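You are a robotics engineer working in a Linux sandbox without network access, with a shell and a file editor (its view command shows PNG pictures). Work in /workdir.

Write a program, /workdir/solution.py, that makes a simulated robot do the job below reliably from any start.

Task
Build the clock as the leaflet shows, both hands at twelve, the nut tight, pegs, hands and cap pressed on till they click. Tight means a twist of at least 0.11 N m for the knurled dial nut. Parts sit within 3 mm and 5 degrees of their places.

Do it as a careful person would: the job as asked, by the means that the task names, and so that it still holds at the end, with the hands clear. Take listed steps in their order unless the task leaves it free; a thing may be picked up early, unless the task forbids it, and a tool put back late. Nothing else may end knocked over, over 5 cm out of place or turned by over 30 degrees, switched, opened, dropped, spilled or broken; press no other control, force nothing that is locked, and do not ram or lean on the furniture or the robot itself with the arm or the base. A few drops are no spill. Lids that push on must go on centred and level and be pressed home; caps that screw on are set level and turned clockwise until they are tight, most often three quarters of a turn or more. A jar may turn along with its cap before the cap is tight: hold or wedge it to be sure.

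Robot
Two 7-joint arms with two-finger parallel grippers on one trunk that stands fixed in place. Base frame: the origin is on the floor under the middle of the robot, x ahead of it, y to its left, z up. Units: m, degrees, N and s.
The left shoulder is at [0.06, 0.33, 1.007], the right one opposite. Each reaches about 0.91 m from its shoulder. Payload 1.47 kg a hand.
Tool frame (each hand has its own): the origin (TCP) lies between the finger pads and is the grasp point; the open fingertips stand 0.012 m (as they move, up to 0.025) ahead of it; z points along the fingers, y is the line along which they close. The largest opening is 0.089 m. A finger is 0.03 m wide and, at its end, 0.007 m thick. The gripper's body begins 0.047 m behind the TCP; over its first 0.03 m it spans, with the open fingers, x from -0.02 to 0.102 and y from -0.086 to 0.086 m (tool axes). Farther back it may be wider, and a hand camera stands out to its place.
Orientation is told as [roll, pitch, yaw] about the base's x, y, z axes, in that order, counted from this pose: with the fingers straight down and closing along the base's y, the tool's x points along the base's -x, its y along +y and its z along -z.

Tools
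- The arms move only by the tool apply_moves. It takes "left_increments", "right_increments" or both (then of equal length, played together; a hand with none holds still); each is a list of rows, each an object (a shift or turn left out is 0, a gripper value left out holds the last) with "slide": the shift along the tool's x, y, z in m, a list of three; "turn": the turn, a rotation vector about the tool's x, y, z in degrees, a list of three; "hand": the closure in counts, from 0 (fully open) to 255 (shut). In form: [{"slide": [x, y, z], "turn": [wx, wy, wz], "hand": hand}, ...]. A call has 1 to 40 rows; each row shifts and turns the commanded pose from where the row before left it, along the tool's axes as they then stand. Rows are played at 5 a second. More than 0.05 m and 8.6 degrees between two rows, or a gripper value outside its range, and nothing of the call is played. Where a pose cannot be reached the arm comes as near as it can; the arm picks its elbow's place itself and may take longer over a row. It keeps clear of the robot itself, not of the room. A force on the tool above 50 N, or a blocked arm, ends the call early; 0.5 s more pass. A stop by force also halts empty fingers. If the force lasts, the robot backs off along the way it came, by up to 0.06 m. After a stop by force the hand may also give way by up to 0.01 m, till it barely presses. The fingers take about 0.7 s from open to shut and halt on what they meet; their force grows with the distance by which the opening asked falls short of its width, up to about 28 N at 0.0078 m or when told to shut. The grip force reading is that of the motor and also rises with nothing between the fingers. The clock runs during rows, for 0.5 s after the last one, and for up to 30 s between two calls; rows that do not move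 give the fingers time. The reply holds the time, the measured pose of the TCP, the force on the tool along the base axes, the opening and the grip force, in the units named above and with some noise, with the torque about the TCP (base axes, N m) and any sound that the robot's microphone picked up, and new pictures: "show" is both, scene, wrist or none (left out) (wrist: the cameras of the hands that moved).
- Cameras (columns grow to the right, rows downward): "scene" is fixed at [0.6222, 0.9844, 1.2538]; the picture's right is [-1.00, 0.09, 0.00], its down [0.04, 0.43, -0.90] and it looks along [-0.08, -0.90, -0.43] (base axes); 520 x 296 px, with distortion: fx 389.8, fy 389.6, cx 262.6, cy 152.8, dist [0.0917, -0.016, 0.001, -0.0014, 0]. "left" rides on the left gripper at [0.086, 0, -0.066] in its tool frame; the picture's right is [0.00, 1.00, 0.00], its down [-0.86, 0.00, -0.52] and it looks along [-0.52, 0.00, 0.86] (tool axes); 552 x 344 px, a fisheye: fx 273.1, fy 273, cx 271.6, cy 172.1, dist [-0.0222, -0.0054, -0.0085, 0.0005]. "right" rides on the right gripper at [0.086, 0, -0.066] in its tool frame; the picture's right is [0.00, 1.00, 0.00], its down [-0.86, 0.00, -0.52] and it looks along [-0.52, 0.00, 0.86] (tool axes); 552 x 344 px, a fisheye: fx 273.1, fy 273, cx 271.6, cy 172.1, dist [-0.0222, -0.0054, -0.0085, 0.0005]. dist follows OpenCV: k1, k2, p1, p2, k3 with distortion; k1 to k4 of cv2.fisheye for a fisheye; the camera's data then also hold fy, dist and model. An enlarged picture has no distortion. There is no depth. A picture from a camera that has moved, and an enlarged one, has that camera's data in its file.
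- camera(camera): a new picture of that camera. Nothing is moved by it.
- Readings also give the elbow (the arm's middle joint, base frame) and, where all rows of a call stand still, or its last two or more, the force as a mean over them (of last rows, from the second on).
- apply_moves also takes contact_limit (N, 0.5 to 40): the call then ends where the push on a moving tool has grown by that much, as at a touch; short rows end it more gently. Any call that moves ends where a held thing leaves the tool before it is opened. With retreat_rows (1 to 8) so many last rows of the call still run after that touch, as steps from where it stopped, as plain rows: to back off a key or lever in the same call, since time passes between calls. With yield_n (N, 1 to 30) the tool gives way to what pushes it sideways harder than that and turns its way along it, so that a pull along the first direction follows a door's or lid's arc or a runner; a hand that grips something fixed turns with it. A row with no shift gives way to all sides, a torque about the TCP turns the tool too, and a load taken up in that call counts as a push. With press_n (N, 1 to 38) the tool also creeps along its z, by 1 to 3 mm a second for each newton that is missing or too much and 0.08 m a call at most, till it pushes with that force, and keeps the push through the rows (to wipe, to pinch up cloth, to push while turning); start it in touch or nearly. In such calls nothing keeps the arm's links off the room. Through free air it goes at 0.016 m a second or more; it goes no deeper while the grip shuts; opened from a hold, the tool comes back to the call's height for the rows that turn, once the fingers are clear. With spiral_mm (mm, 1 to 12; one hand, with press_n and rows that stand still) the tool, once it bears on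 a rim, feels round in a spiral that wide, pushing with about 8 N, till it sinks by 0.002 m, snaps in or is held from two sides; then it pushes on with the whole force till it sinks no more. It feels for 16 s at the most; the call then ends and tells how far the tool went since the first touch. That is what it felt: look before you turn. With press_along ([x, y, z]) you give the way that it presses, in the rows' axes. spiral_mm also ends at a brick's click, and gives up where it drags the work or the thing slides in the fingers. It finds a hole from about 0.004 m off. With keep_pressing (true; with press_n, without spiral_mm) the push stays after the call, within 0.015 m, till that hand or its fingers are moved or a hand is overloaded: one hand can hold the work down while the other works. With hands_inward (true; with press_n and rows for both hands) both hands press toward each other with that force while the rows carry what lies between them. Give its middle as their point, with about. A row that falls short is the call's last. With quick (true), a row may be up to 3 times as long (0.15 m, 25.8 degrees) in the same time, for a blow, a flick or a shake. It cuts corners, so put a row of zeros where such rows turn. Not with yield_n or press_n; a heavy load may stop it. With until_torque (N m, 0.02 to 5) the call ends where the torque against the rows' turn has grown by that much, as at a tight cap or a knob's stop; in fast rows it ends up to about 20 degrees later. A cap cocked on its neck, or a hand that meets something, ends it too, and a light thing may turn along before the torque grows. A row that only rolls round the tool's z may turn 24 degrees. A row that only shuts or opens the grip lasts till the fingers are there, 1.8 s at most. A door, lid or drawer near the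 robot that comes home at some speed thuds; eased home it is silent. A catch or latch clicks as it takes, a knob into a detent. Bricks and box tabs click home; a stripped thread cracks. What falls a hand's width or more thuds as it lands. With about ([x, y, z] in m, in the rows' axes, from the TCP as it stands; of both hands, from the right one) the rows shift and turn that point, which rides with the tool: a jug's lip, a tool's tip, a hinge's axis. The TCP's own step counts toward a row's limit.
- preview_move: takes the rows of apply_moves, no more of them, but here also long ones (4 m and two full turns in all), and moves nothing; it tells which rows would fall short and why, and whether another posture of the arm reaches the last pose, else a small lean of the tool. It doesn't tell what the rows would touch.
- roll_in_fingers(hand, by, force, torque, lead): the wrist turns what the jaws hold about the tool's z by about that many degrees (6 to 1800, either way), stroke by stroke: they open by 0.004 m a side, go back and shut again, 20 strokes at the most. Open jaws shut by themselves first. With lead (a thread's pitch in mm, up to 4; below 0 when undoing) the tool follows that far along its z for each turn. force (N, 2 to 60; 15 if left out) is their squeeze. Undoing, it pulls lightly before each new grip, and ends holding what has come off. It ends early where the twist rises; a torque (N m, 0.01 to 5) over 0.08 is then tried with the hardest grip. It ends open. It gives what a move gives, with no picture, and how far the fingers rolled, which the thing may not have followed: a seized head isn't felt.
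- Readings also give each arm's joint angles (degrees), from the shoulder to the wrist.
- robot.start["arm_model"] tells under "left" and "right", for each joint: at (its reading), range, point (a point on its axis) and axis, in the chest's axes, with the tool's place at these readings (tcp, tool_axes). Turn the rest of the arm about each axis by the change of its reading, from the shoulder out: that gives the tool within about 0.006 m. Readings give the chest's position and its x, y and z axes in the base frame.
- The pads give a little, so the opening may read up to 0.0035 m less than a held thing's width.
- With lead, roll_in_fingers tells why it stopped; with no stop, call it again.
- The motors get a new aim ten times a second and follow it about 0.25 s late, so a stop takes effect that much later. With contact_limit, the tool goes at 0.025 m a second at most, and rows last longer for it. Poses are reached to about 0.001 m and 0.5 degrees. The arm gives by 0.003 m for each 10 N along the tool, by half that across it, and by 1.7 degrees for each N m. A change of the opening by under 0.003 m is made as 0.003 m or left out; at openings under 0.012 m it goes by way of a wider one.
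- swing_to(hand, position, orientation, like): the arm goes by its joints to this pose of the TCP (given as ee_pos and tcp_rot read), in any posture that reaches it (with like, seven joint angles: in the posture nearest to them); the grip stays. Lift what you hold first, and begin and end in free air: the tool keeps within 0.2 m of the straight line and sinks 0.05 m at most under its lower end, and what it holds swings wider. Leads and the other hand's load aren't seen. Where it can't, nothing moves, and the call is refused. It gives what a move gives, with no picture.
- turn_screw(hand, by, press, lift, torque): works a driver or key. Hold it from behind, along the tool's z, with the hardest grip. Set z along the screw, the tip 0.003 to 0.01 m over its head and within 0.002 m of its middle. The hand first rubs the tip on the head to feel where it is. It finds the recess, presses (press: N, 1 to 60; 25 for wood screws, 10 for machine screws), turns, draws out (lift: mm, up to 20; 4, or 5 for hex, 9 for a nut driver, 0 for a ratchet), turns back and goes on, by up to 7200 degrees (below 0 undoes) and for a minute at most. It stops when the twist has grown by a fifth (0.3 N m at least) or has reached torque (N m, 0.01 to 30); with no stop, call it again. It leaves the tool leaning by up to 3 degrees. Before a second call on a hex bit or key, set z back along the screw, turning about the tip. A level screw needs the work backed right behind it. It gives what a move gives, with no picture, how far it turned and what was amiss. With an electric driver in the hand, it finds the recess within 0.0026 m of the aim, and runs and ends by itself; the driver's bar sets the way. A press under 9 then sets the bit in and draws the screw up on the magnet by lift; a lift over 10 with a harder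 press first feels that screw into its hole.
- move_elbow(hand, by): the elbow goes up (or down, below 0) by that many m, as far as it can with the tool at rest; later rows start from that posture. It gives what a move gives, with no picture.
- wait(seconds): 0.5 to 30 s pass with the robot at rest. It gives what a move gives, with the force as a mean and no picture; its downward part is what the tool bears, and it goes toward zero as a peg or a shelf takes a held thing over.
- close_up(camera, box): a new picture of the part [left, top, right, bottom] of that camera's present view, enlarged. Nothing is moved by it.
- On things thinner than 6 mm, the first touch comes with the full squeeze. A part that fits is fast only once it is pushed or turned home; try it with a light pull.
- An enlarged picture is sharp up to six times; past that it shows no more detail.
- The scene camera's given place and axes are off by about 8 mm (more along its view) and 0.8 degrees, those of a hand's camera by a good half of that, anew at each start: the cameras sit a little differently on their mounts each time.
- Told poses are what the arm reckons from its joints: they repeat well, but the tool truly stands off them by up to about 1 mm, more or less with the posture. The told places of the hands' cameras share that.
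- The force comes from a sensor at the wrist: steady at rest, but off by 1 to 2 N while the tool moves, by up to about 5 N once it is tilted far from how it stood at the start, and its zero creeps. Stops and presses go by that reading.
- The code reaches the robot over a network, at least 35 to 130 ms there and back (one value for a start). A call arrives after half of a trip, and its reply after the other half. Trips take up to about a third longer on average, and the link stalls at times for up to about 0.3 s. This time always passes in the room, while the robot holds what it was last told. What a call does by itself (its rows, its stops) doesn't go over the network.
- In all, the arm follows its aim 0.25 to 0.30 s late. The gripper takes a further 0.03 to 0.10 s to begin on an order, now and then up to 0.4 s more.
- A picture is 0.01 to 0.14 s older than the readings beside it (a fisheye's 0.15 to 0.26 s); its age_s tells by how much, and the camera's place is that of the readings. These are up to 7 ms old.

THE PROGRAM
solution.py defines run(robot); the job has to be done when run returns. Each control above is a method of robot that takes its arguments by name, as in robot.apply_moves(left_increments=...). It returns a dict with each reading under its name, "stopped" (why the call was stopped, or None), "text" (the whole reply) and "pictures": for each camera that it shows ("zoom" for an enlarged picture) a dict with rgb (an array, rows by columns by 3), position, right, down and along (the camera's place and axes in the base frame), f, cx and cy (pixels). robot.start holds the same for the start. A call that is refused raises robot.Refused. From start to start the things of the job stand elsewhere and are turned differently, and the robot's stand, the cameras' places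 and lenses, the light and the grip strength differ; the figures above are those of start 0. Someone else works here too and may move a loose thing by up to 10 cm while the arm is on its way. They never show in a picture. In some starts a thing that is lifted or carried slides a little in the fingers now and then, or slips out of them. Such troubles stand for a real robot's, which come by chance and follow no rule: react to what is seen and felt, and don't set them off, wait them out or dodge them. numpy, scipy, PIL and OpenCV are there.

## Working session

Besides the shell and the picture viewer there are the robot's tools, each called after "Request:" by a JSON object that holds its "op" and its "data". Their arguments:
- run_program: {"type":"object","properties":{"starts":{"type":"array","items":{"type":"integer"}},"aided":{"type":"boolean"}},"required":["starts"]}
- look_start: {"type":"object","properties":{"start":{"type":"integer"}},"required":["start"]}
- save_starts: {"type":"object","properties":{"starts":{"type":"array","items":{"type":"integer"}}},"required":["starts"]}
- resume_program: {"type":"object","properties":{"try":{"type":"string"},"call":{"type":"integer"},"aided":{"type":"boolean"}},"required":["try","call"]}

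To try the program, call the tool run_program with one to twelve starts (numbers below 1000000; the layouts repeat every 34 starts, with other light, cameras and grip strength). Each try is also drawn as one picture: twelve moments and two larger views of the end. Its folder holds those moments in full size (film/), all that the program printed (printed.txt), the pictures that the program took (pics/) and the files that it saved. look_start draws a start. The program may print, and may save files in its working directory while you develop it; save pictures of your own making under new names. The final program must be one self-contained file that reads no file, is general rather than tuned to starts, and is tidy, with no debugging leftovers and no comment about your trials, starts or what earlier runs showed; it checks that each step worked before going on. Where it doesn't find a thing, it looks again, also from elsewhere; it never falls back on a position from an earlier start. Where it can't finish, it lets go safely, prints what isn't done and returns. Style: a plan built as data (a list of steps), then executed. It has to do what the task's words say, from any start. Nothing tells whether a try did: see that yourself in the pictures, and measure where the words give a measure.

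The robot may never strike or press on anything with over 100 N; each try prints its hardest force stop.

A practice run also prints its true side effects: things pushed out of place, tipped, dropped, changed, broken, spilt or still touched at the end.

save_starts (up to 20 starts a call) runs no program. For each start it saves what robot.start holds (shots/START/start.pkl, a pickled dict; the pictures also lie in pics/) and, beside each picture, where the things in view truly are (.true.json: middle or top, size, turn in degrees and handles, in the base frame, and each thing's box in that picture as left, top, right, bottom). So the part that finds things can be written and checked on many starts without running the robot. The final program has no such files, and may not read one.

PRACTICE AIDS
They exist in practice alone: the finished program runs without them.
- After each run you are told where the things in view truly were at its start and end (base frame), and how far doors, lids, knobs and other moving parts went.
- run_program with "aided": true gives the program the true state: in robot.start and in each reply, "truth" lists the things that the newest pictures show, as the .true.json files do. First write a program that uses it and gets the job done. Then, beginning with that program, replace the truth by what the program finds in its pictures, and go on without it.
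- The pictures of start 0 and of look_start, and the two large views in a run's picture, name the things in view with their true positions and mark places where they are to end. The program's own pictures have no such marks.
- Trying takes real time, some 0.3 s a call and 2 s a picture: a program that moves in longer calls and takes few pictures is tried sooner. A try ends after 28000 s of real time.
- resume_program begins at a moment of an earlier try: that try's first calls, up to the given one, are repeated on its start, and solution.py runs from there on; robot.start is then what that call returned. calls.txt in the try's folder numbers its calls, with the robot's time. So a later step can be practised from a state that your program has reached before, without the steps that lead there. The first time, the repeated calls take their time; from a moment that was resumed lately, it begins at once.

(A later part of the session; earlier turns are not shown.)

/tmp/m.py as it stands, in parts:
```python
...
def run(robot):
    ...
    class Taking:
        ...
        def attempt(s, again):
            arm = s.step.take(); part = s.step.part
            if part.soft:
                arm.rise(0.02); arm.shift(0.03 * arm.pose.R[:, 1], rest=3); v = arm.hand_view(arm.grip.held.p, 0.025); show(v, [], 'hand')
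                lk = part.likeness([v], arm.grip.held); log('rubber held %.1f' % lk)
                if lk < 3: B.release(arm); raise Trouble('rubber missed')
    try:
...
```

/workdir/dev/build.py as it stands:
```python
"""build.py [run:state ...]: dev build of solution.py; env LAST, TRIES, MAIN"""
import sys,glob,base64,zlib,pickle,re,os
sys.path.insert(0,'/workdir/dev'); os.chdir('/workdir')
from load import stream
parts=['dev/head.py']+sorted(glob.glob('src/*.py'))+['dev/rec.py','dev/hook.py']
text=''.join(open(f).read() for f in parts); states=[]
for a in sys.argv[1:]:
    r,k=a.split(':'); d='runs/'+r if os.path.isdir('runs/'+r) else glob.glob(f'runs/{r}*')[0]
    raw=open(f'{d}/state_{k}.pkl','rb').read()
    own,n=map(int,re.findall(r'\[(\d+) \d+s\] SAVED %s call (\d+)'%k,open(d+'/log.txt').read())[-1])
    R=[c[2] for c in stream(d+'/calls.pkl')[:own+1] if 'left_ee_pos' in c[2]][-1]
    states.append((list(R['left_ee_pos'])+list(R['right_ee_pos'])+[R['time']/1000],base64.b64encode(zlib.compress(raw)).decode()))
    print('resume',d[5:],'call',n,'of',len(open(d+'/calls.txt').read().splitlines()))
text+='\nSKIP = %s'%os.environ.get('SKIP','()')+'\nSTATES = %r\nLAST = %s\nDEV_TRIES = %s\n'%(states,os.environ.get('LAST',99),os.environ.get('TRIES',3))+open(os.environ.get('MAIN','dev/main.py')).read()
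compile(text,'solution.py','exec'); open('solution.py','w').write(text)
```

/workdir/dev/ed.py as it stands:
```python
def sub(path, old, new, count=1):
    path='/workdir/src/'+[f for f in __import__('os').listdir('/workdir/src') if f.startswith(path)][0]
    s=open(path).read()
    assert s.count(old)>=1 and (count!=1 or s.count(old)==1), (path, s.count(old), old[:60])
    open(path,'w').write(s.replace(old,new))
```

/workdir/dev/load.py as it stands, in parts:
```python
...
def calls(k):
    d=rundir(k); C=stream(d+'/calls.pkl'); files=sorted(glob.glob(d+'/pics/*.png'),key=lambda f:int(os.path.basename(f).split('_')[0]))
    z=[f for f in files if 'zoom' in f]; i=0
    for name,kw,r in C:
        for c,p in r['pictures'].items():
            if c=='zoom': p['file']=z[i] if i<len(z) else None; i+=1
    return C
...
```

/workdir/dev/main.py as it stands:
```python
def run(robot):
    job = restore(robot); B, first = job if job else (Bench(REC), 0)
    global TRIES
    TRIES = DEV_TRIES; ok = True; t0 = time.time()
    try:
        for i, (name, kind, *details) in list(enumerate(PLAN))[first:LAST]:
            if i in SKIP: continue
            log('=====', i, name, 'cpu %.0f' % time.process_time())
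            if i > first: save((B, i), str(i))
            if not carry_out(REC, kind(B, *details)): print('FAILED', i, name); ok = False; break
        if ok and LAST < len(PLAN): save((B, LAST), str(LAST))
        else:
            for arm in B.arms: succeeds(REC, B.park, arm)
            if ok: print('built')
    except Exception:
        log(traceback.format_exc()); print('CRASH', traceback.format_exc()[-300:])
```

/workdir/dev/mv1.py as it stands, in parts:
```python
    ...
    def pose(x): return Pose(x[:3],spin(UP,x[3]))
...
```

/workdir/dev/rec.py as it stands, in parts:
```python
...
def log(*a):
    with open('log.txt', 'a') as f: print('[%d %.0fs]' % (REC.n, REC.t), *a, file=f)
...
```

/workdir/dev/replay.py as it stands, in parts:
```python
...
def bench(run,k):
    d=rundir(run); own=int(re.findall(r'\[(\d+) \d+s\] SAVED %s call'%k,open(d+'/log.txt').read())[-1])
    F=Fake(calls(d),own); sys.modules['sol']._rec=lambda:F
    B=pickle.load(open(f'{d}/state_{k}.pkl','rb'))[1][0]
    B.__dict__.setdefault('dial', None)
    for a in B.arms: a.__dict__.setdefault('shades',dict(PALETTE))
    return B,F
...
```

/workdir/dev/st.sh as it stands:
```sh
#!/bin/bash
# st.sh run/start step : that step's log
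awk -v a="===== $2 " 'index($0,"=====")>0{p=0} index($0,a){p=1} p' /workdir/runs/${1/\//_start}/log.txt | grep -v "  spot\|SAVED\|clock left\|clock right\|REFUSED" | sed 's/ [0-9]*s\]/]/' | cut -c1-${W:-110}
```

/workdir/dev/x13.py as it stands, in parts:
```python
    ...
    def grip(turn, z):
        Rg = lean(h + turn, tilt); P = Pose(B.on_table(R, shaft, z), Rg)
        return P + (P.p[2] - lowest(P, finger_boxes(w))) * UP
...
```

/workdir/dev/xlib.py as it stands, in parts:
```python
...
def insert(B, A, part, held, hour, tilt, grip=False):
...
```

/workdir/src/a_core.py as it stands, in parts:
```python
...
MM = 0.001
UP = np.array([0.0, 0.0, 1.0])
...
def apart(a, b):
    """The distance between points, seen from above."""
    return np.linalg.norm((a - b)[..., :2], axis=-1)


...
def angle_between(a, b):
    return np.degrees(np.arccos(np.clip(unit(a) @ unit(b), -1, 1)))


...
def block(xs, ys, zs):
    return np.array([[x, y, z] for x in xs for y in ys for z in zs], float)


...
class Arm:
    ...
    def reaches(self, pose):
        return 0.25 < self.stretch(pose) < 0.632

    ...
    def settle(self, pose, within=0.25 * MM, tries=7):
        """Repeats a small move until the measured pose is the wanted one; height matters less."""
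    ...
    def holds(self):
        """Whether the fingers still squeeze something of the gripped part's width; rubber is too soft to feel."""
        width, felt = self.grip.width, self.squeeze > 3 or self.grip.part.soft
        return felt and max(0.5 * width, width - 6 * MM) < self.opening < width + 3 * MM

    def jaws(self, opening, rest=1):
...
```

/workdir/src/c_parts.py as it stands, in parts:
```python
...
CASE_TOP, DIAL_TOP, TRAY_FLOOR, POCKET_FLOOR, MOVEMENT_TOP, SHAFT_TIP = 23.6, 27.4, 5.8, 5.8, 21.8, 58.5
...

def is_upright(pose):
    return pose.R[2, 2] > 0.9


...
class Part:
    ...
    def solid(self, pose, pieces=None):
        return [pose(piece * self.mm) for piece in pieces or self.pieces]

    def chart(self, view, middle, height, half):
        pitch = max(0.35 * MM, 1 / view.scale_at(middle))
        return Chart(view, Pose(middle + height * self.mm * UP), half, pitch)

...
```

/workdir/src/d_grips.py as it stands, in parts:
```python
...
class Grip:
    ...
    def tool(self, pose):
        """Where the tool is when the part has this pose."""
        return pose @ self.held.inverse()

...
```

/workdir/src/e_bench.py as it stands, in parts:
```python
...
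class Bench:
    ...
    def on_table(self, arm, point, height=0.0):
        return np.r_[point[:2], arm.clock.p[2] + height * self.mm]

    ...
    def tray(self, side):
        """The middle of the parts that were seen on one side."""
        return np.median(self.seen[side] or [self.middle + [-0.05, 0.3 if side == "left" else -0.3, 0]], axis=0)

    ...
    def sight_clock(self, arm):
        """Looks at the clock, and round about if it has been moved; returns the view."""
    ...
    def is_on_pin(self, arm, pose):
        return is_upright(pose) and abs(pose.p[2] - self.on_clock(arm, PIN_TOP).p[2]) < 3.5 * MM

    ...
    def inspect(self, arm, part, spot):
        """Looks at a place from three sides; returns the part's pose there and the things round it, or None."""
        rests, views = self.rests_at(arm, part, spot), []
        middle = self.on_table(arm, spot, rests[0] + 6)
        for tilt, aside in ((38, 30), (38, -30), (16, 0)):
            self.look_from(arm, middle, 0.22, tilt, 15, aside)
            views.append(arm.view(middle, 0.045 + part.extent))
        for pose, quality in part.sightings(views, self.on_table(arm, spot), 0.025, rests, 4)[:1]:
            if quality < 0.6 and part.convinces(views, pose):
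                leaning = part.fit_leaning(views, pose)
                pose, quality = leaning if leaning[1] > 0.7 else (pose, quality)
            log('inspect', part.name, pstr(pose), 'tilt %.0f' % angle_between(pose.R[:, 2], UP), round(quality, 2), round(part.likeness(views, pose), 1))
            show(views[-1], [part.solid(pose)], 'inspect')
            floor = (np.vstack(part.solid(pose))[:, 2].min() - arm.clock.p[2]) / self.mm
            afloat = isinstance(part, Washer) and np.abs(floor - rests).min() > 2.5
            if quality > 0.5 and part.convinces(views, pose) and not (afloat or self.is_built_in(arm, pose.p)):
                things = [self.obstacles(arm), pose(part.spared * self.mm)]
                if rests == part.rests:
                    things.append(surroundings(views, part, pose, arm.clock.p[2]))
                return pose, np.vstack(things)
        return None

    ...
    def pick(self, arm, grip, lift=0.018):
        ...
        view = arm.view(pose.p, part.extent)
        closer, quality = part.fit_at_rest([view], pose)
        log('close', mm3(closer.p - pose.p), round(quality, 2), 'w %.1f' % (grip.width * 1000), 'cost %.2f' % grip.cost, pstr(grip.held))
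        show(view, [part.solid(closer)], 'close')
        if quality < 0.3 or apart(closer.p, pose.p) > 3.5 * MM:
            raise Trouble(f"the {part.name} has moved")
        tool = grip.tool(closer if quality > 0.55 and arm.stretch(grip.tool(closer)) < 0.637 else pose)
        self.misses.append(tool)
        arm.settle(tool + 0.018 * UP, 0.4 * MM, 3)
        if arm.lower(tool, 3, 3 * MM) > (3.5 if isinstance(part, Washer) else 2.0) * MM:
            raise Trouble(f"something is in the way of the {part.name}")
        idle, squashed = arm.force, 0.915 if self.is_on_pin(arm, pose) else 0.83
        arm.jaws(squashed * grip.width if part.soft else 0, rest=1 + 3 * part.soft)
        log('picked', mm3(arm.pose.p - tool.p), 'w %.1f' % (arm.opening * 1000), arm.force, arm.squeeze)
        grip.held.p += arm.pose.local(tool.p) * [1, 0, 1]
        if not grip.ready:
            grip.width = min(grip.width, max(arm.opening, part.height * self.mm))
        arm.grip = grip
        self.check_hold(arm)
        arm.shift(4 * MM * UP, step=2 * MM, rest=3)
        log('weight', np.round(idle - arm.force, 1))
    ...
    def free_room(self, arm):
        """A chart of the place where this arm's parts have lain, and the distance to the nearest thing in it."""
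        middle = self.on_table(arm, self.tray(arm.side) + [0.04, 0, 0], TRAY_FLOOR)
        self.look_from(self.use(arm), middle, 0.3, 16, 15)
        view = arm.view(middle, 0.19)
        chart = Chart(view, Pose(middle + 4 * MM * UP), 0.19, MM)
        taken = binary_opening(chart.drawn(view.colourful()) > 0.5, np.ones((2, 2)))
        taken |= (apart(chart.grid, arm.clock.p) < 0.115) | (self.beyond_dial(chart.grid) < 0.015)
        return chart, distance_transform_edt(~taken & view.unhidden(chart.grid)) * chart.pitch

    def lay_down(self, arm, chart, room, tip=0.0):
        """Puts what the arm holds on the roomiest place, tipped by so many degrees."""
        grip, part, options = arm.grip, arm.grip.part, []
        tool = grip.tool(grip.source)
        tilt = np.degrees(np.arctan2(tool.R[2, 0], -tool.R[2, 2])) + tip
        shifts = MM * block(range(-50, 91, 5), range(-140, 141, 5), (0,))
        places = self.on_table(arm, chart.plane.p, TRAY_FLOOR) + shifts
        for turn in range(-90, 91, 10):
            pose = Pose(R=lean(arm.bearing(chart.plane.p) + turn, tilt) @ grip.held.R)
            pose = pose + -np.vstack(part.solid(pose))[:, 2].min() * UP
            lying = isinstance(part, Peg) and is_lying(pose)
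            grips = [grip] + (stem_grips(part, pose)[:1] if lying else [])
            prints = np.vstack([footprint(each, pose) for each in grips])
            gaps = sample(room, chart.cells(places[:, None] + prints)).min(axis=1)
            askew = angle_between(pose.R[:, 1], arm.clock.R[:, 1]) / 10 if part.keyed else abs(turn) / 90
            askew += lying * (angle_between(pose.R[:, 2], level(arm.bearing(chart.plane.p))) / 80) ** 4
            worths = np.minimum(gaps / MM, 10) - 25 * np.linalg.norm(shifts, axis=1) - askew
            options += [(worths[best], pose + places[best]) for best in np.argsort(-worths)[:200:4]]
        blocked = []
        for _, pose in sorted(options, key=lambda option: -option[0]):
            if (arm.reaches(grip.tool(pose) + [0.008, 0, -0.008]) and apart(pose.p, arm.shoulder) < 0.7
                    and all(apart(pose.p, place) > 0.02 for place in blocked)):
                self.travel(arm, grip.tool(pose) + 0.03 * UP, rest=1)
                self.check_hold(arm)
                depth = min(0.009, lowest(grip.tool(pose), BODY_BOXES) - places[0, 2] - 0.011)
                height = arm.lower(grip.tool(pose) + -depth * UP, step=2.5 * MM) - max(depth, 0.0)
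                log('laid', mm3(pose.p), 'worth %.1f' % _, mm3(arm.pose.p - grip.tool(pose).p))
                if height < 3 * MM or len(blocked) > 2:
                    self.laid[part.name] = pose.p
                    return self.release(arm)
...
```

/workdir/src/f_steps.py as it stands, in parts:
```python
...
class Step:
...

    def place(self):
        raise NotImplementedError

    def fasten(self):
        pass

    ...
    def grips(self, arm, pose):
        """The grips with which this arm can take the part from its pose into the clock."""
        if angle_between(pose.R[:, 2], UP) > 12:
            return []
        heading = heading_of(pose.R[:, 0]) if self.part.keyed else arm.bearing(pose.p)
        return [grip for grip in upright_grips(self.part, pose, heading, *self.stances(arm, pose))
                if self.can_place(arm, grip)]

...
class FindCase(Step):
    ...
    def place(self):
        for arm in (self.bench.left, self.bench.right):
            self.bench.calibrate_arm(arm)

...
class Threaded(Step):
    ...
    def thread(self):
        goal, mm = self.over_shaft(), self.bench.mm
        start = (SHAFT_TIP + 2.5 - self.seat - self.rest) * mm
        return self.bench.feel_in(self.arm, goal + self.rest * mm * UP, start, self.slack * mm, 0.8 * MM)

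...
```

View /workdir/v/a.png

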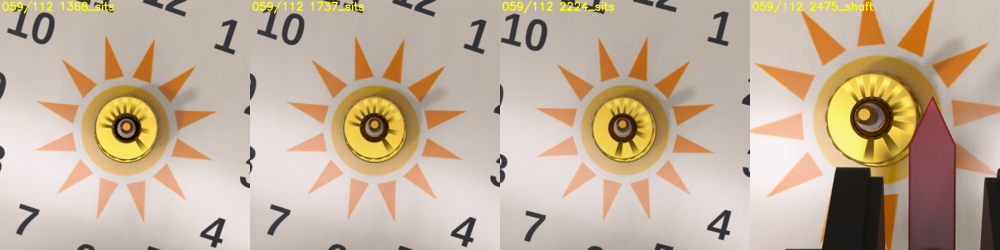

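```bash
cd /workdir && python - <<'E'
import sys; sys.path.insert(0,'dev')
from ed import sub
sub('a','''        width, felt = self.grip.width, self.squeeze > 3 or self.grip.part.soft
        return felt and max(0.5 * width, width - 6 * MM) < self.opening < width + 3 * MM
''','''        width = self.grip.width
        fits = max(0.5 * width, width - 6 * MM) < self.opening < width + 3 * MM
        return self.grip.part.soft or fits and self.squeeze > 3
''')
sub('e','''        arm.settle(tool + 0.018 * UP, 0.4 * MM, 3)
        if arm.lower''','''        arm.settle(tool + 0.018 * UP, 0.4 * MM, 3)
        idle, squashed = arm.force, 0.915 if self.is_on_pin(arm, pose) else 0.87
        if arm.lower''')
sub('e','''        idle, squashed = arm.force, 0.915 if self.is_on_pin(arm, pose) else 0.83
''','')
sub('e','''            floor = (np.vstack(part.solid(pose))[:, 2].min() - arm.clock.p[2]) / self.mm
            afloat = isinstance(part, Washer) and np.abs(floor - rests).min() > 2.5
''','''            off_floor = np.abs((pose.p[2] - arm.clock.p[2]) / self.mm - rests).min()
            afloat = isinstance(part, Washer) and is_level(pose) and off_floor > 2.5
''')
sub('c','''def is_upright(pose):''','''def is_level(pose):
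    return pose.R[2, 2] > 0.98


def is_upright(pose):''')
sub('f','if angle_between(pose.R[:, 2], UP) > 12:','if not is_level(pose):')
sub('e','return is_upright(pose) and abs(pose.p[2] - self.on_clock','return is_level(pose) and abs(pose.p[2] - self.on_clock')
sub('f','''    def place(self):
        height, arm = self.thread(), self.arm
''','''    def place(self):
        if not self.arm.grip:                          # the case may have turned with the nut
            self.bench.sight_clock(self.arm)
        height, arm = self.thread(), self.arm
''')
sub('e','''        middle = self.on_table(arm, self.tray(arm.side) + [0.04, 0, 0], TRAY_FLOOR)
''','''        tray = self.tray(arm.side)
        middle = self.on_table(arm, [min(tray[0] + 0.04, 0.72), tray[1]], TRAY_FLOOR)
''')
sub('e','''        shifts = MM * block(range(-50, 91, 5), range(-140, 141, 5), (0,))
''','''        shifts = MM * block(range(-50, 91, 5), range(-140, 141, 5), (0,))
        shifts = shifts[apart(chart.plane.p + shifts, arm.shoulder) < 0.7]
''')
sub('e','''            if (arm.reaches(grip.tool(pose) + [0.008, 0, -0.008]) and apart(pose.p, arm.shoulder) < 0.7
                    and all''','''            if (arm.reaches(grip.tool(pose) + [0.008, 0, -0.008])
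                    and all''')
E
grep -h "\] weight" runs/053*/log.txt | sed 's/.*\[//; s/\]//' | awk '{print $3}' | sort -n | awk '{a[NR]=$1} END{print NR, a[1], a[int(NR*.5)], a[int(NR*.99)], a[NR]}'
python - <<'E'
import sys; sys.path.insert(0,'/workdir/dev')
from load import *
import re
# force before the lowering versus after the 4 mm lift, and the in-hand turn of the hands
D=[]
for s in (74,76,78,80):
    d='runs/053_start%d'%s; C=calls(d[5:])
    for l in open(d+'/log.txt'):
        if '] weight' in l:
            i=int(l[1:].split()[0]); side='left' if 'left_increments' in C[i][1] else 'right'
            D.append(C[i-3][2][side+'_force'][2]-C[i][2][side+'_force'][2])
print(len(D),np.round(np.percentile(D,[0,5,50,95,100]),1))
E
grep -h "askew" runs/05[3469]*/log.txt runs/046*/log.txt | awk '{printf "%s ", $NF}'; echo; for s in 114 116; do W=140 dev/st.sh 059/$s $((s==114?19:20)) | grep "inspect\|TROUB\|picked\|close" | head -9; done
```

```text
330 -0.4 0.2 0.9 3.3
114 [-0.5 -0.1  0.2  0.6  3. ]
-0.3 0.1 14.5 0.1 -0.2 0.1 -0.2 0.4 -0.2 -0.1 -0.5 0.4 -0.7 -0.2 -0.3 0.3 -0.5 0.3 -0.4 0.2 0.1 0.3 -0.2 0.1 -0.2 -0.1 0.4 0.1 -0.0 -0.1 -0.2 -0.0 -0.0 -0.4 0.3 -0.4 0.2 0.0 -0.1 -0.2 -0.2 -0.1 -0.1 -0.0 -7.7 0.2 -0.4 0.2 2.8 -0.0 -0.5 -0.1 -0.1 -0.0 0.7 0.0 -0.2 -0.4 -0.0 -0.1 
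[781] inspect nut ([647.1, -357.8, 751.0], [-112.0, -25.7, -113.6]) tilt 89 0.27 16.1
[795] inspect nut ([573.3, -296.5, 745.0], [-106.3, -37.8, -103.2]) tilt 92 0.33 28.2
[809] inspect nut ([574.0, -297.4, 743.5], [-103.9, -38.9, -103.0]) tilt 91 0.34 25.1
[820] inspect nut ([647.3, -357.9, 750.5], [-112.6, -25.0, -114.0]) tilt 89 0.26 15.9
[834] inspect nut ([647.2, -355.9, 750.6], [131.0, -0.9, 122.7]) tilt 94 0.27 17.5
[845] inspect nut ([574.0, -297.4, 742.8], [-103.6, -37.7, -104.5]) tilt 90 0.33 25.6
[859] inspect nut ([745.9, -401.7, 737.8], [1.8, 1.1, -1.0]) tilt 2 0.86 41.9
[862] close [-0.2, 0.0, 0.0] 0.77 w 19.3 cost 0.00 ([-14.5, 0.0, 26.8], [-169.4, 6.7, -50.6])
[867] picked [-0.2, 0.6, -0.3] w 19.1 [ 0.3 -0.3 -0.1] 27.8
[1639] inspect hour hand ([696.9, -227.9, 738.3], [-0.3, 0.1, -3.9]) tilt 0 1.0 36.4
[1642] close [0.2, -0.6, 0.0] 0.99 w 15.9 cost 0.00 ([-14.5, 0.0, 26.8], [172.7, -0.1, 49.7])
[1647] picked [-0.1, 0.4, 0.0] w 16.1 [-2.3  0.4  1.3] 28.1
[1652] TROUBLE DROPPED
[1668] inspect hour hand ([667.3, -244.2, 744.9], [-179.7, -4.2, 0.1]) tilt 180 0.94 34.3
[1678] close [-0.2, 0.2, 0.0] 0.98 w 7.7 cost 0.38 ([26.5, 0.0, 19.8], [-0.1, -0.4, -180.0])
[1683] picked [0.1, -0.3, 0.4] w 8.1 [-1.6  1.2  1.2] 27.8
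[1720] inspect hour hand ([613.4, 248.5, 737.3], [-0.0, -0.7, 82.4]) tilt 1 0.93 32.9
[1723] close [0.3, -0.4, 0.0] 0.98 w 15.9 cost 0.00 ([-14.5, 0.0, 26.8], [172.9, -0.2, 48.8])
```

```bash
cd /workdir && sed -i "s/if lk < 3: B.release(arm); raise/if lk < 3: B.release(arm); B.laid[part.name] = arm.pose.p; raise/" dev/x19.py && (echo "DROPS={4:1}; SEED=4"; cat dev/x19.py) > /tmp/m.py; MAIN=/tmp/m.py TRIES=6 LAST=5 SKIP="(1,2)" python dev/build.py
```

```text
(no output)
```

Request:
{"op": "run_program", "data": {"starts": [136,137,138,139,140,141,142,143,144,145]}}

```text
start 136: the program ran to its end; ended at 533 s after 443 calls; force stops 0; side effects: none; picture: runs/060_start136/film.png
truly, at the start (base frame, m): clock case middle [0.693, 0.034, 0.76], turned -89.0 degrees; clock movement middle [0.548, 0.281, 0.776], turned -90.0 degrees; printed clock dial middle [0.684, 0.358, 0.785], turned -90.0 degrees; rubber washer middle [0.537, 0.366, 0.759], turned -90.0 degrees; brass washer middle [0.537, 0.438, 0.759], turned -90.0 degrees; teal hour peg middle [0.505, -0.272, 0.75], turned -152.0 degrees; teal hour peg middle [0.547, -0.298, 0.76], turned -145.0 degrees; orange hour peg middle [0.627, -0.226, 0.762], turned -87.0 degrees; teal hour peg middle [0.622, -0.131, 0.762], turned -87.0 degrees; teal hour peg middle [0.588, -0.113, 0.756], turned -77.0 degrees; orange hour peg middle [0.693, -0.076, 0.75], turned -32.0 degrees; teal hour peg middle [0.603, -0.165, 0.756], turned -175.0 degrees; teal hour peg middle [0.63, -0.273, 0.762], turned -87.0 degrees; orange hour peg middle [0.645, -0.324, 0.756], turned -108.0 degrees; teal hour peg middle [0.692, -0.162, 0.756], turned 34.0 degrees; teal hour peg middle [0.68, -0.223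, 0.762], turned -87.0 degrees
truly, at the end (base frame, m): clock case middle [0.694, 0.034, 0.76], turned -88.0 degrees; clock movement middle [0.681, 0.034, 0.777], turned -88.0 degrees; printed clock dial middle [0.685, 0.358, 0.785], turned -90.0 degrees; rubber washer middle [0.676, 0.033, 0.767], turned -107.0 degrees; brass washer middle [0.537, 0.438, 0.759], turned -89.0 degrees; teal hour peg middle [0.505, -0.272, 0.75], turned -152.0 degrees; teal hour peg middle [0.547, -0.298, 0.76], turned -145.0 degrees; orange hour peg middle [0.627, -0.226, 0.762], turned -87.0 degrees; teal hour peg middle [0.622, -0.131, 0.762], turned -87.0 degrees; teal hour peg middle [0.588, -0.113, 0.756], turned -77.0 degrees; orange hour peg middle [0.693, -0.076, 0.75], turned -32.0 degrees; teal hour peg middle [0.603, -0.165, 0.756], turned -175.0 degrees; teal hour peg middle [0.63, -0.273, 0.762], turned -87.0 degrees; orange hour peg middle [0.645, -0.324, 0.756], turned -108.0 degrees; teal hour peg middle [0.692, -0.162, 0.756], turned 34.0 degrees; teal hour peg middle [0.68, -0.223, 0.762], turned -87.0 degrees
  trouble: the movement does not go into place
  trouble: the rubber washer does not go into place

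start 137: the program ran to its end; ended at 543 s after 415 calls; force stops 0; side effects: none; picture: runs/060_start137/film.png
truly, at the start (base frame, m): clock case middle [0.644, -0.043, 0.757], turned -79.0 degrees; clock movement middle [0.49, 0.237, 0.773], turned -89.0 degrees; printed clock dial middle [0.625, 0.315, 0.782], turned -89.0 degrees; rubber washer middle [0.478, 0.322, 0.757], turned -89.0 degrees; brass washer middle [0.476, 0.393, 0.756], turned -89.0 degrees; teal hour peg middle [0.552, -0.304, 0.753], turned -37.0 degrees; teal hour peg middle [0.582, -0.394, 0.753], turned 147.0 degrees; orange hour peg middle [0.61, -0.311, 0.753], turned 50.0 degrees; teal hour peg middle [0.609, -0.209, 0.76], turned -83.0 degrees; teal hour peg middle [0.56, -0.16, 0.748], turned 130.0 degrees; orange hour peg middle [0.667, -0.152, 0.748], turned 39.0 degrees; teal hour peg middle [0.615, -0.256, 0.76], turned -83.0 degrees; teal hour peg middle [0.626, -0.406, 0.753], turned -97.0 degrees; orange hour peg middle [0.728, -0.349, 0.753], turned 3.0 degrees; teal hour peg middle [0.641, -0.244, 0.753], turned -12.0 degrees; teal hour peg middle [0.705, -0.307, 0.753], turned 117.0 degrees
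truly, at the end (base frame, m): clock case middle [0.644, -0.043, 0.757], turned -79.0 degrees; clock movement middle [0.632, -0.046, 0.774], turned -79.0 degrees; printed clock dial middle [0.625, 0.315, 0.782], turned -89.0 degrees; rubber washer middle [0.626, -0.046, 0.764], turned -26.0 degrees; brass washer middle [0.477, 0.393, 0.756], turned -89.0 degrees; teal hour peg middle [0.552, -0.304, 0.753], turned -37.0 degrees; teal hour peg middle [0.582, -0.394, 0.753], turned 147.0 degrees; orange hour peg middle [0.61, -0.311, 0.753], turned 50.0 degrees; teal hour peg middle [0.609, -0.209, 0.76], turned -83.0 degrees; teal hour peg middle [0.56, -0.16, 0.748], turned 130.0 degrees; orange hour peg middle [0.667, -0.152, 0.748], turned 39.0 degrees; teal hour peg middle [0.615, -0.256, 0.76], turned -83.0 degrees; teal hour peg middle [0.626, -0.406, 0.753], turned -97.0 degrees; orange hour peg middle [0.728, -0.349, 0.753], turned 3.0 degrees; teal hour peg middle [0.641, -0.244, 0.753], turned -12.0 degrees; teal hour peg middle [0.705, -0.307, 0.753], turned 117.0 degrees
  trouble: the rubber washer does not go into place
  trouble: stopped in row 5 (left hand): the held thing left the tool; the commanded pose is now the measured one
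  trouble: the part does not sit in its place
  trouble: stopped in row 5 (left hand): the held thing left the tool; the commanded pose is now the measured one
  trouble: the part does not sit in its place

start 138: the program ran to its end; ended at 379 s after 311 calls; force stops 0; side effects: none; picture: runs/060_start138/film.png
truly, at the start (base frame, m): clock case middle [0.649, 0.151, 0.761], turned -83.0 degrees; clock movement middle [0.489, 0.358, 0.778], turned -85.0 degrees; printed clock dial middle [0.629, 0.455, 0.788], turned -85.0 degrees; rubber washer middle [0.469, 0.45, 0.76], turned -85.0 degrees; brass washer middle [0.462, 0.527, 0.76], turned -85.0 degrees; teal hour peg middle [0.572, -0.168, 0.756], turned 84.0 degrees; teal hour peg middle [0.541, -0.227, 0.756], turned 20.0 degrees; orange hour peg middle [0.605, -0.151, 0.763], turned -83.0 degrees; teal hour peg middle [0.581, -0.026, 0.756], turned -44.0 degrees; teal hour peg middle [0.481, 0.008, 0.75], turned 163.0 degrees; orange hour peg middle [0.649, -0.006, 0.757], turned -26.0 degrees; teal hour peg middle [0.593, -0.089, 0.756], turned -31.0 degrees; teal hour peg middle [0.621, -0.23, 0.756], turned -21.0 degrees; orange hour peg middle [0.668, -0.223, 0.756], turned -29.0 degrees; teal hour peg middle [0.655, -0.093, 0.763], turned -83.0 degrees; teal hour peg middle [0.645, -0.152, 0.756], turned -14.0 degrees
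truly, at the end (base frame, m): clock case middle [0.649, 0.151, 0.761], turned -83.0 degrees; clock movement middle [0.635, 0.15, 0.779], turned -83.0 degrees; printed clock dial middle [0.629, 0.455, 0.788], turned -84.0 degrees; rubber washer middle [0.628, 0.149, 0.768], turned -85.0 degrees; brass washer middle [0.462, 0.527, 0.76], turned -84.0 degrees; teal hour peg middle [0.572, -0.168, 0.756], turned 84.0 degrees; teal hour peg middle [0.541, -0.227, 0.756], turned 20.0 degrees; orange hour peg middle [0.605, -0.151, 0.763], turned -83.0 degrees; teal hour peg middle [0.581, -0.026, 0.756], turned -44.0 degrees; teal hour peg middle [0.481, 0.008, 0.75], turned 163.0 degrees; orange hour peg middle [0.649, -0.006, 0.757], turned -26.0 degrees; teal hour peg middle [0.593, -0.089, 0.756], turned -31.0 degrees; teal hour peg middle [0.621, -0.23, 0.756], turned -21.0 degrees; orange hour peg middle [0.668, -0.223, 0.756], turned -29.0 degrees; teal hour peg middle [0.655, -0.093, 0.763], turned -83.0 degrees; teal hour peg middle [0.645, -0.152, 0.756], turned -14.0 degrees
  trouble: the rubber washer does not go into place

start 139: the program ran to its end; ended at 402 s after 320 calls; force stops 0; side effects: none; picture: runs/060_start139/film.png
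truly, at the start (base frame, m): clock case middle [0.73, -0.094, 0.766], turned -98.0 degrees; clock movement middle [0.661, 0.161, 0.782], turned -92.0 degrees; printed clock dial middle [0.801, 0.232, 0.791], turned -92.0 degrees; rubber washer middle [0.653, 0.247, 0.765], turned -92.0 degrees; brass washer middle [0.656, 0.318, 0.765], turned -92.0 degrees; teal hour peg middle [0.553, -0.354, 0.768], turned -95.0 degrees; teal hour peg middle [0.56, -0.417, 0.761], turned -159.0 degrees; orange hour peg middle [0.605, -0.359, 0.768], turned -95.0 degrees; teal hour peg middle [0.638, -0.258, 0.761], turned 49.0 degrees; teal hour peg middle [0.597, -0.236, 0.762], turned -43.0 degrees; orange hour peg middle [0.687, -0.273, 0.761], turned 9.0 degrees; teal hour peg middle [0.609, -0.311, 0.768], turned -95.0 degrees; teal hour peg middle [0.628, -0.393, 0.761], turned -58.0 degrees; orange hour peg middle [0.698, -0.435, 0.761], turned 22.0 degrees; teal hour peg middle [0.661, -0.316, 0.768], turned -95.0 degrees; teal hour peg middle [0.657, -0.364, 0.768], turned -95.0 degrees
truly, at the end (base frame, m): clock case middle [0.73, -0.094, 0.766], turned -98.0 degrees; clock movement middle [0.718, -0.093, 0.783], turned -98.0 degrees; printed clock dial middle [0.801, 0.232, 0.791], turned -92.0 degrees; rubber washer middle [0.712, -0.092, 0.772], turned -107.0 degrees; brass washer middle [0.656, 0.319, 0.765], turned -92.0 degrees; teal hour peg middle [0.553, -0.354, 0.768], turned -95.0 degrees; teal hour peg middle [0.56, -0.417, 0.761], turned -159.0 degrees; orange hour peg middle [0.605, -0.359, 0.768], turned -95.0 degrees; teal hour peg middle [0.638, -0.258, 0.761], turned 49.0 degrees; teal hour peg middle [0.597, -0.236, 0.762], turned -43.0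 degrees; orange hour peg middle [0.687, -0.273, 0.761], turned 9.0 degrees; teal hour peg middle [0.609, -0.311, 0.768], turned -95.0 degrees; teal hour peg middle [0.628, -0.393, 0.761], turned -58.0 degrees; orange hour peg middle [0.698, -0.435, 0.761], turned 22.0 degrees; teal hour peg middle [0.661, -0.316, 0.768], turned -95.0 degrees; teal hour peg middle [0.657, -0.364, 0.768], turned -95.0 degrees
  trouble: the rubber washer does not go into place

start 140: the program ran to its end; ended at 448 s after 350 calls; force stops 0; side effects: none; picture: runs/060_start140/film.png
truly, at the start (base frame, m): clock case middle [0.75, -0.085, 0.765], turned -95.0 degrees; clock movement middle [0.644, 0.166, 0.782], turned -90.0 degrees; printed clock dial middle [0.788, 0.247, 0.791], turned -90.0 degrees; rubber washer middle [0.632, 0.256, 0.764], turned -90.0 degrees; brass washer middle [0.632, 0.331, 0.764], turned -90.0 degrees; teal hour peg middle [0.582, -0.357, 0.768], turned -95.0 degrees; teal hour peg middle [0.582, -0.384, 0.761], turned -22.0 degrees; orange hour peg middle [0.632, -0.337, 0.761], turned -74.0 degrees; teal hour peg middle [0.631, -0.209, 0.755], turned 9.0 degrees; teal hour peg middle [0.573, -0.188, 0.755], turned -51.0 degrees; orange hour peg middle [0.677, -0.259, 0.761], turned -33.0 degrees; teal hour peg middle [0.665, -0.285, 0.761], turned -39.0 degrees; teal hour peg middle [0.609, -0.399, 0.761], turned -73.0 degrees; orange hour peg middle [0.681, -0.431, 0.761], turned 10.0 degrees; teal hour peg middle [0.718, -0.302, 0.761], turned -105.0 degrees; teal hour peg middle [0.691, -0.366, 0.768], turned -95.0 degrees
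truly, at the end (base frame, m): clock case middle [0.749, -0.085, 0.765], turned -95.0 degrees; clock movement middle [0.736, -0.083, 0.783], turned -95.0 degrees; printed clock dial middle [0.787, 0.247, 0.791], turned -90.0 degrees; rubber washer middle [0.73, -0.082, 0.772], turned -145.0 degrees; brass washer middle [0.632, 0.331, 0.764], turned -90.0 degrees; teal hour peg middle [0.582, -0.357, 0.768], turned -95.0 degrees; teal hour peg middle [0.582, -0.384, 0.761], turned -22.0 degrees; orange hour peg middle [0.632, -0.337, 0.761], turned -74.0 degrees; teal hour peg middle [0.631, -0.209, 0.755], turned 9.0 degrees; teal hour peg middle [0.573, -0.188, 0.755], turned -51.0 degrees; orange hour peg middle [0.677, -0.259, 0.761], turned -33.0 degrees; teal hour peg middle [0.665, -0.285, 0.761], turned -39.0 degrees; teal hour peg middle [0.609, -0.399, 0.761], turned -73.0 degrees; orange hour peg middle [0.681, -0.431, 0.761], turned 10.0 degrees; teal hour peg middle [0.718, -0.302, 0.761], turned -105.0 degrees; teal hour peg middle [0.691, -0.366, 0.768], turned -95.0 degrees
  trouble: the rubber washer does not go into place
  trouble: the part does not sit in its place

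start 141: the program ran to its end; ended at 380 s after 299 calls; force stops 0; side effects: none; picture: runs/060_start141/film.png
truly, at the start (base frame, m): clock case middle [0.66, -0.092, 0.76], turned -91.0 degrees; clock movement middle [0.58, 0.184, 0.777], turned -90.0 degrees; printed clock dial middle [0.723, 0.264, 0.786], turned -90.0 degrees; rubber washer middle [0.569, 0.274, 0.759], turned -90.0 degrees; brass washer middle [0.568, 0.348, 0.759], turned -90.0 degrees; teal hour peg middle [0.481, -0.321, 0.75], turned 129.0 degrees; teal hour peg middle [0.552, -0.377, 0.763], turned -91.0 degrees; orange hour peg middle [0.608, -0.329, 0.763], turned -91.0 degrees; teal hour peg middle [0.61, -0.23, 0.763], turned -91.0 degrees; teal hour peg middle [0.547, -0.196, 0.757], turned -69.0 degrees; orange hour peg middle [0.665, -0.231, 0.763], turned -91.0 degrees; teal hour peg middle [0.609, -0.279, 0.763], turned -91.0 degrees; teal hour peg middle [0.582, -0.37, 0.756], turned -159.0 degrees; orange hour peg middle [0.633, -0.36, 0.756], turned 19.0 degrees; teal hour peg middle [0.642, -0.29, 0.756], turned -35.0 degrees; teal hour peg middle [0.662, -0.33, 0.763], turned -91.0 degrees
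truly, at the end (base frame, m): clock case middle [0.66, -0.092, 0.76], turned -91.0 degrees; clock movement middle [0.646, -0.092, 0.778], turned -91.0 degrees; printed clock dial middle [0.723, 0.264, 0.786], turned -90.0 degrees; rubber washer middle [0.64, -0.091, 0.767], turned -137.0 degrees; brass washer middle [0.568, 0.348, 0.759], turned -90.0 degrees; teal hour peg middle [0.481, -0.321, 0.75], turned 129.0 degrees; teal hour peg middle [0.552, -0.377, 0.763], turned -91.0 degrees; orange hour peg middle [0.608, -0.329, 0.763], turned -91.0 degrees; teal hour peg middle [0.61, -0.23, 0.763], turned -91.0 degrees; teal hour peg middle [0.547, -0.196, 0.757], turned -69.0 degrees; orange hour peg middle [0.665, -0.231, 0.763], turned -91.0 degrees; teal hour peg middle [0.609, -0.279, 0.763], turned -91.0 degrees; teal hour peg middle [0.582, -0.37, 0.756], turned -159.0 degrees; orange hour peg middle [0.633, -0.36, 0.756], turned 19.0 degrees; teal hour peg middle [0.642, -0.29, 0.756], turned -35.0 degrees; teal hour peg middle [0.662, -0.33, 0.763], turned -91.0 degrees
  trouble: the rubber washer does not go into place

start 142: the program ran to its end; ended at 383 s after 304 calls; force stops 0; side effects: none; picture: runs/060_start142/film.png
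truly, at the start (base frame, m): clock case middle [0.746, -0.048, 0.753], turned -86.0 degrees; clock movement middle [0.625, 0.205, 0.77], turned -87.0 degrees; printed clock dial middle [0.77, 0.296, 0.78], turned -87.0 degrees; rubber washer middle [0.609, 0.298, 0.752], turned -87.0 degrees; brass washer middle [0.605, 0.375, 0.752], turned -87.0 degrees; teal hour peg middle [0.61, -0.365, 0.748], turned 67.0 degrees; teal hour peg middle [0.635, -0.436, 0.748], turned -47.0 degrees; orange hour peg middle [0.661, -0.34, 0.756], turned -78.0 degrees; teal hour peg middle [0.639, -0.239, 0.756], turned -78.0 degrees; teal hour peg middle [0.575, -0.224, 0.749], turned -23.0 degrees; orange hour peg middle [0.686, -0.208, 0.748], turned -54.0 degrees; teal hour peg middle [0.67, -0.29, 0.748], turned 0.0 degrees; teal hour peg middle [0.658, -0.389, 0.748], turned -57.0 degrees; orange hour peg middle [0.745, -0.391, 0.748], turned -112.0 degrees; teal hour peg middle [0.733, -0.279, 0.748], turned 32.0 degrees; teal hour peg middle [0.717, -0.328, 0.756], turned -78.0 degrees
truly, at the end (base frame, m): clock case middle [0.746, -0.048, 0.753], turned -86.0 degrees; clock movement middle [0.732, -0.049, 0.771], turned -86.0 degrees; printed clock dial middle [0.77, 0.296, 0.78], turned -87.0 degrees; rubber washer middle [0.726, -0.049, 0.76], turned -67.0 degrees; brass washer middle [0.605, 0.375, 0.752], turned -87.0 degrees; teal hour peg middle [0.61, -0.365, 0.748], turned 67.0 degrees; teal hour peg middle [0.635, -0.436, 0.748], turned -47.0 degrees; orange hour peg middle [0.661, -0.34, 0.756], turned -78.0 degrees; teal hour peg middle [0.639, -0.239, 0.756], turned -78.0 degrees; teal hour peg middle [0.575, -0.224, 0.749], turned -23.0 degrees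; orange hour peg middle [0.686, -0.208, 0.748], turned -54.0 degrees; teal hour peg middle [0.67, -0.29, 0.748], turned 0.0 degrees; teal hour peg middle [0.658, -0.389, 0.748], turned -57.0 degrees; orange hour peg middle [0.745, -0.391, 0.748], turned -112.0 degrees; teal hour peg middle [0.733, -0.279, 0.748], turned 32.0 degrees; teal hour peg middle [0.717, -0.328, 0.756], turned -78.0 degrees
  trouble: the rubber washer does not go into place

start 143: the program ran to its end; ended at 373 s after 296 calls; force stops 0; side effects: none; picture: runs/060_start143/film.png
truly, at the start (base frame, m): clock case middle [0.673, 0.002, 0.746], turned -87.0 degrees; clock movement middle [0.574, 0.254, 0.762], turned -90.0 degrees; printed clock dial middle [0.708, 0.328, 0.77], turned -90.0 degrees; rubber washer middle [0.564, 0.338, 0.745], turned -90.0 degrees; brass washer middle [0.564, 0.407, 0.745], turned -90.0 degrees; teal hour peg middle [0.55, -0.251, 0.749], turned -91.0 degrees; teal hour peg middle [0.529, -0.318, 0.742], turned -140.0 degrees; orange hour peg middle [0.601, -0.252, 0.749], turned -91.0 degrees; teal hour peg middle [0.572, -0.106, 0.737], turned -158.0 degrees; teal hour peg middle [0.504, -0.099, 0.737], turned -5.0 degrees; orange hour peg middle [0.652, -0.106, 0.737], turned -147.0 degrees; teal hour peg middle [0.603, -0.206, 0.749], turned -91.0 degrees; teal hour peg middle [0.6, -0.298, 0.749], turned -91.0 degrees; orange hour peg middle [0.651, -0.3, 0.749], turned -91.0 degrees; teal hour peg middle [0.653, -0.207, 0.749], turned -91.0 degrees; teal hour peg middle [0.636, -0.272, 0.742], turned -133.0 degrees
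truly, at the end (base frame, m): clock case middle [0.673, 0.001, 0.746], turned -87.0 degrees; clock movement middle [0.661, 0.001, 0.763], turned -87.0 degrees; printed clock dial middle [0.708, 0.328, 0.77], turned -90.0 degrees; rubber washer middle [0.656, 0.0, 0.753], turned -112.0 degrees; brass washer middle [0.564, 0.407, 0.745], turned -90.0 degrees; teal hour peg middle [0.55, -0.251, 0.749], turned -91.0 degrees; teal hour peg middle [0.529, -0.318, 0.742], turned -140.0 degrees; orange hour peg middle [0.601, -0.252, 0.749], turned -91.0 degrees; teal hour peg middle [0.572, -0.106, 0.737], turned -158.0 degrees; teal hour peg middle [0.504, -0.099, 0.737], turned -5.0 degrees; orange hour peg middle [0.652, -0.106, 0.737], turned -147.0 degrees; teal hour peg middle [0.603, -0.206, 0.749], turned -91.0 degrees; teal hour peg middle [0.6, -0.298, 0.749], turned -91.0 degrees; orange hour peg middle [0.651, -0.3, 0.749], turned -91.0 degrees; teal hour peg middle [0.653, -0.207, 0.749], turned -91.0 degrees; teal hour peg middle [0.636, -0.272, 0.742], turned -133.0 degrees
  trouble: the rubber washer does not go into place

start 144: the program ran to its end; ended at 382 s after 314 calls; force stops 0; side effects: none; picture: runs/060_start144/film.png
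truly, at the start (base frame, m): clock case middle [0.691, -0.024, 0.759], turned -87.0 degrees; clock movement middle [0.595, 0.258, 0.775], turned -92.0 degrees; printed clock dial middle [0.737, 0.33, 0.784], turned -92.0 degrees; rubber washer middle [0.587, 0.345, 0.758], turned -92.0 degrees; brass washer middle [0.59, 0.418, 0.758], turned -92.0 degrees; teal hour peg middle [0.567, -0.264, 0.755], turned -55.0 degrees; teal hour peg middle [0.568, -0.361, 0.755], turned 87.0 degrees; orange hour peg middle [0.638, -0.294, 0.755], turned 78.0 degrees; teal hour peg middle [0.65, -0.155, 0.755], turned -48.0 degrees; teal hour peg middle [0.568, -0.15, 0.755], turned 144.0 degrees; orange hour peg middle [0.698, -0.124, 0.754], turned 101.0 degrees; teal hour peg middle [0.636, -0.222, 0.762], turned -92.0 degrees; teal hour peg middle [0.624, -0.347, 0.755], turned -16.0 degrees; orange hour peg middle [0.687, -0.361, 0.755], turned 12.0 degrees; teal hour peg middle [0.73, -0.206, 0.755], turned -8.0 degrees; teal hour peg middle [0.68, -0.257, 0.755], turned -62.0 degrees
truly, at the end (base frame, m): clock case middle [0.691, -0.024, 0.759], turned -87.0 degrees; clock movement middle [0.678, -0.024, 0.776], turned -87.0 degrees; printed clock dial middle [0.737, 0.33, 0.784], turned -92.0 degrees; rubber washer middle [0.672, -0.024, 0.766], turned -115.0 degrees; brass washer middle [0.59, 0.418, 0.758], turned -92.0 degrees; teal hour peg middle [0.567, -0.264, 0.755], turned -55.0 degrees; teal hour peg middle [0.568, -0.361, 0.755], turned 87.0 degrees; orange hour peg middle [0.638, -0.294, 0.755], turned 78.0 degrees; teal hour peg middle [0.65, -0.155, 0.755], turned -48.0 degrees; teal hour peg middle [0.568, -0.15, 0.755], turned 144.0 degrees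; orange hour peg middle [0.698, -0.124, 0.754], turned 101.0 degrees; teal hour peg middle [0.636, -0.222, 0.762], turned -92.0 degrees; teal hour peg middle [0.624, -0.347, 0.755], turned -16.0 degrees; orange hour peg middle [0.687, -0.361, 0.755], turned 12.0 degrees; teal hour peg middle [0.73, -0.206, 0.755], turned -8.0 degrees; teal hour peg middle [0.68, -0.257, 0.755], turned -62.0 degrees
  trouble: the rubber washer does not go into place

start 145: the program ran to its end; ended at 366 s after 300 calls; force stops 0; side effects: none; picture: runs/060_start145/film.png
truly, at the start (base frame, m): clock case middle [0.687, -0.003, 0.747], turned -91.0 degrees; clock movement middle [0.542, 0.236, 0.763], turned -93.0 degrees; printed clock dial middle [0.687, 0.309, 0.772], turned -93.0 degrees; rubber washer middle [0.535, 0.325, 0.746], turned -93.0 degrees; brass washer middle [0.538, 0.399, 0.746], turned -93.0 degrees; teal hour peg middle [0.53, -0.299, 0.742], turned -34.0 degrees; teal hour peg middle [0.549, -0.332, 0.749], turned -91.0 degrees; orange hour peg middle [0.604, -0.284, 0.749], turned -91.0 degrees; teal hour peg middle [0.586, -0.13, 0.736], turned 73.0 degrees; teal hour peg middle [0.532, -0.111, 0.736], turned -10.0 degrees; orange hour peg middle [0.648, -0.131, 0.736], turned 146.0 degrees; teal hour peg middle [0.61, -0.247, 0.742], turned -98.0 degrees; teal hour peg middle [0.591, -0.31, 0.742], turned 154.0 degrees; orange hour peg middle [0.657, -0.333, 0.749], turned -91.0 degrees; teal hour peg middle [0.67, -0.215, 0.742], turned -160.0 degrees; teal hour peg middle [0.658, -0.284, 0.749], turned -91.0 degrees
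truly, at the end (base frame, m): clock case middle [0.687, -0.003, 0.747], turned -91.0 degrees; clock movement middle [0.674, -0.002, 0.764], turned -91.0 degrees; printed clock dial middle [0.687, 0.308, 0.772], turned -92.0 degrees; rubber washer middle [0.668, -0.002, 0.754], turned -113.0 degrees; brass washer middle [0.538, 0.398, 0.746], turned -92.0 degrees; teal hour peg middle [0.53, -0.299, 0.742], turned -34.0 degrees; teal hour peg middle [0.549, -0.332, 0.749], turned -91.0 degrees; orange hour peg middle [0.604, -0.284, 0.749], turned -91.0 degrees; teal hour peg middle [0.586, -0.13, 0.736], turned 73.0 degrees; teal hour peg middle [0.532, -0.111, 0.736], turned -10.0 degrees; orange hour peg middle [0.648, -0.131, 0.736], turned 146.0 degrees; teal hour peg middle [0.61, -0.247, 0.742], turned -98.0 degrees; teal hour peg middle [0.591, -0.31, 0.742], turned 154.0 degrees; orange hour peg middle [0.657, -0.333, 0.749], turned -91.0 degrees; teal hour peg middle [0.67, -0.215, 0.742], turned -160.0 degrees; teal hour peg middle [0.658, -0.284, 0.749], turned -91.0 degrees
  trouble: the rubber washer does not go into place
```

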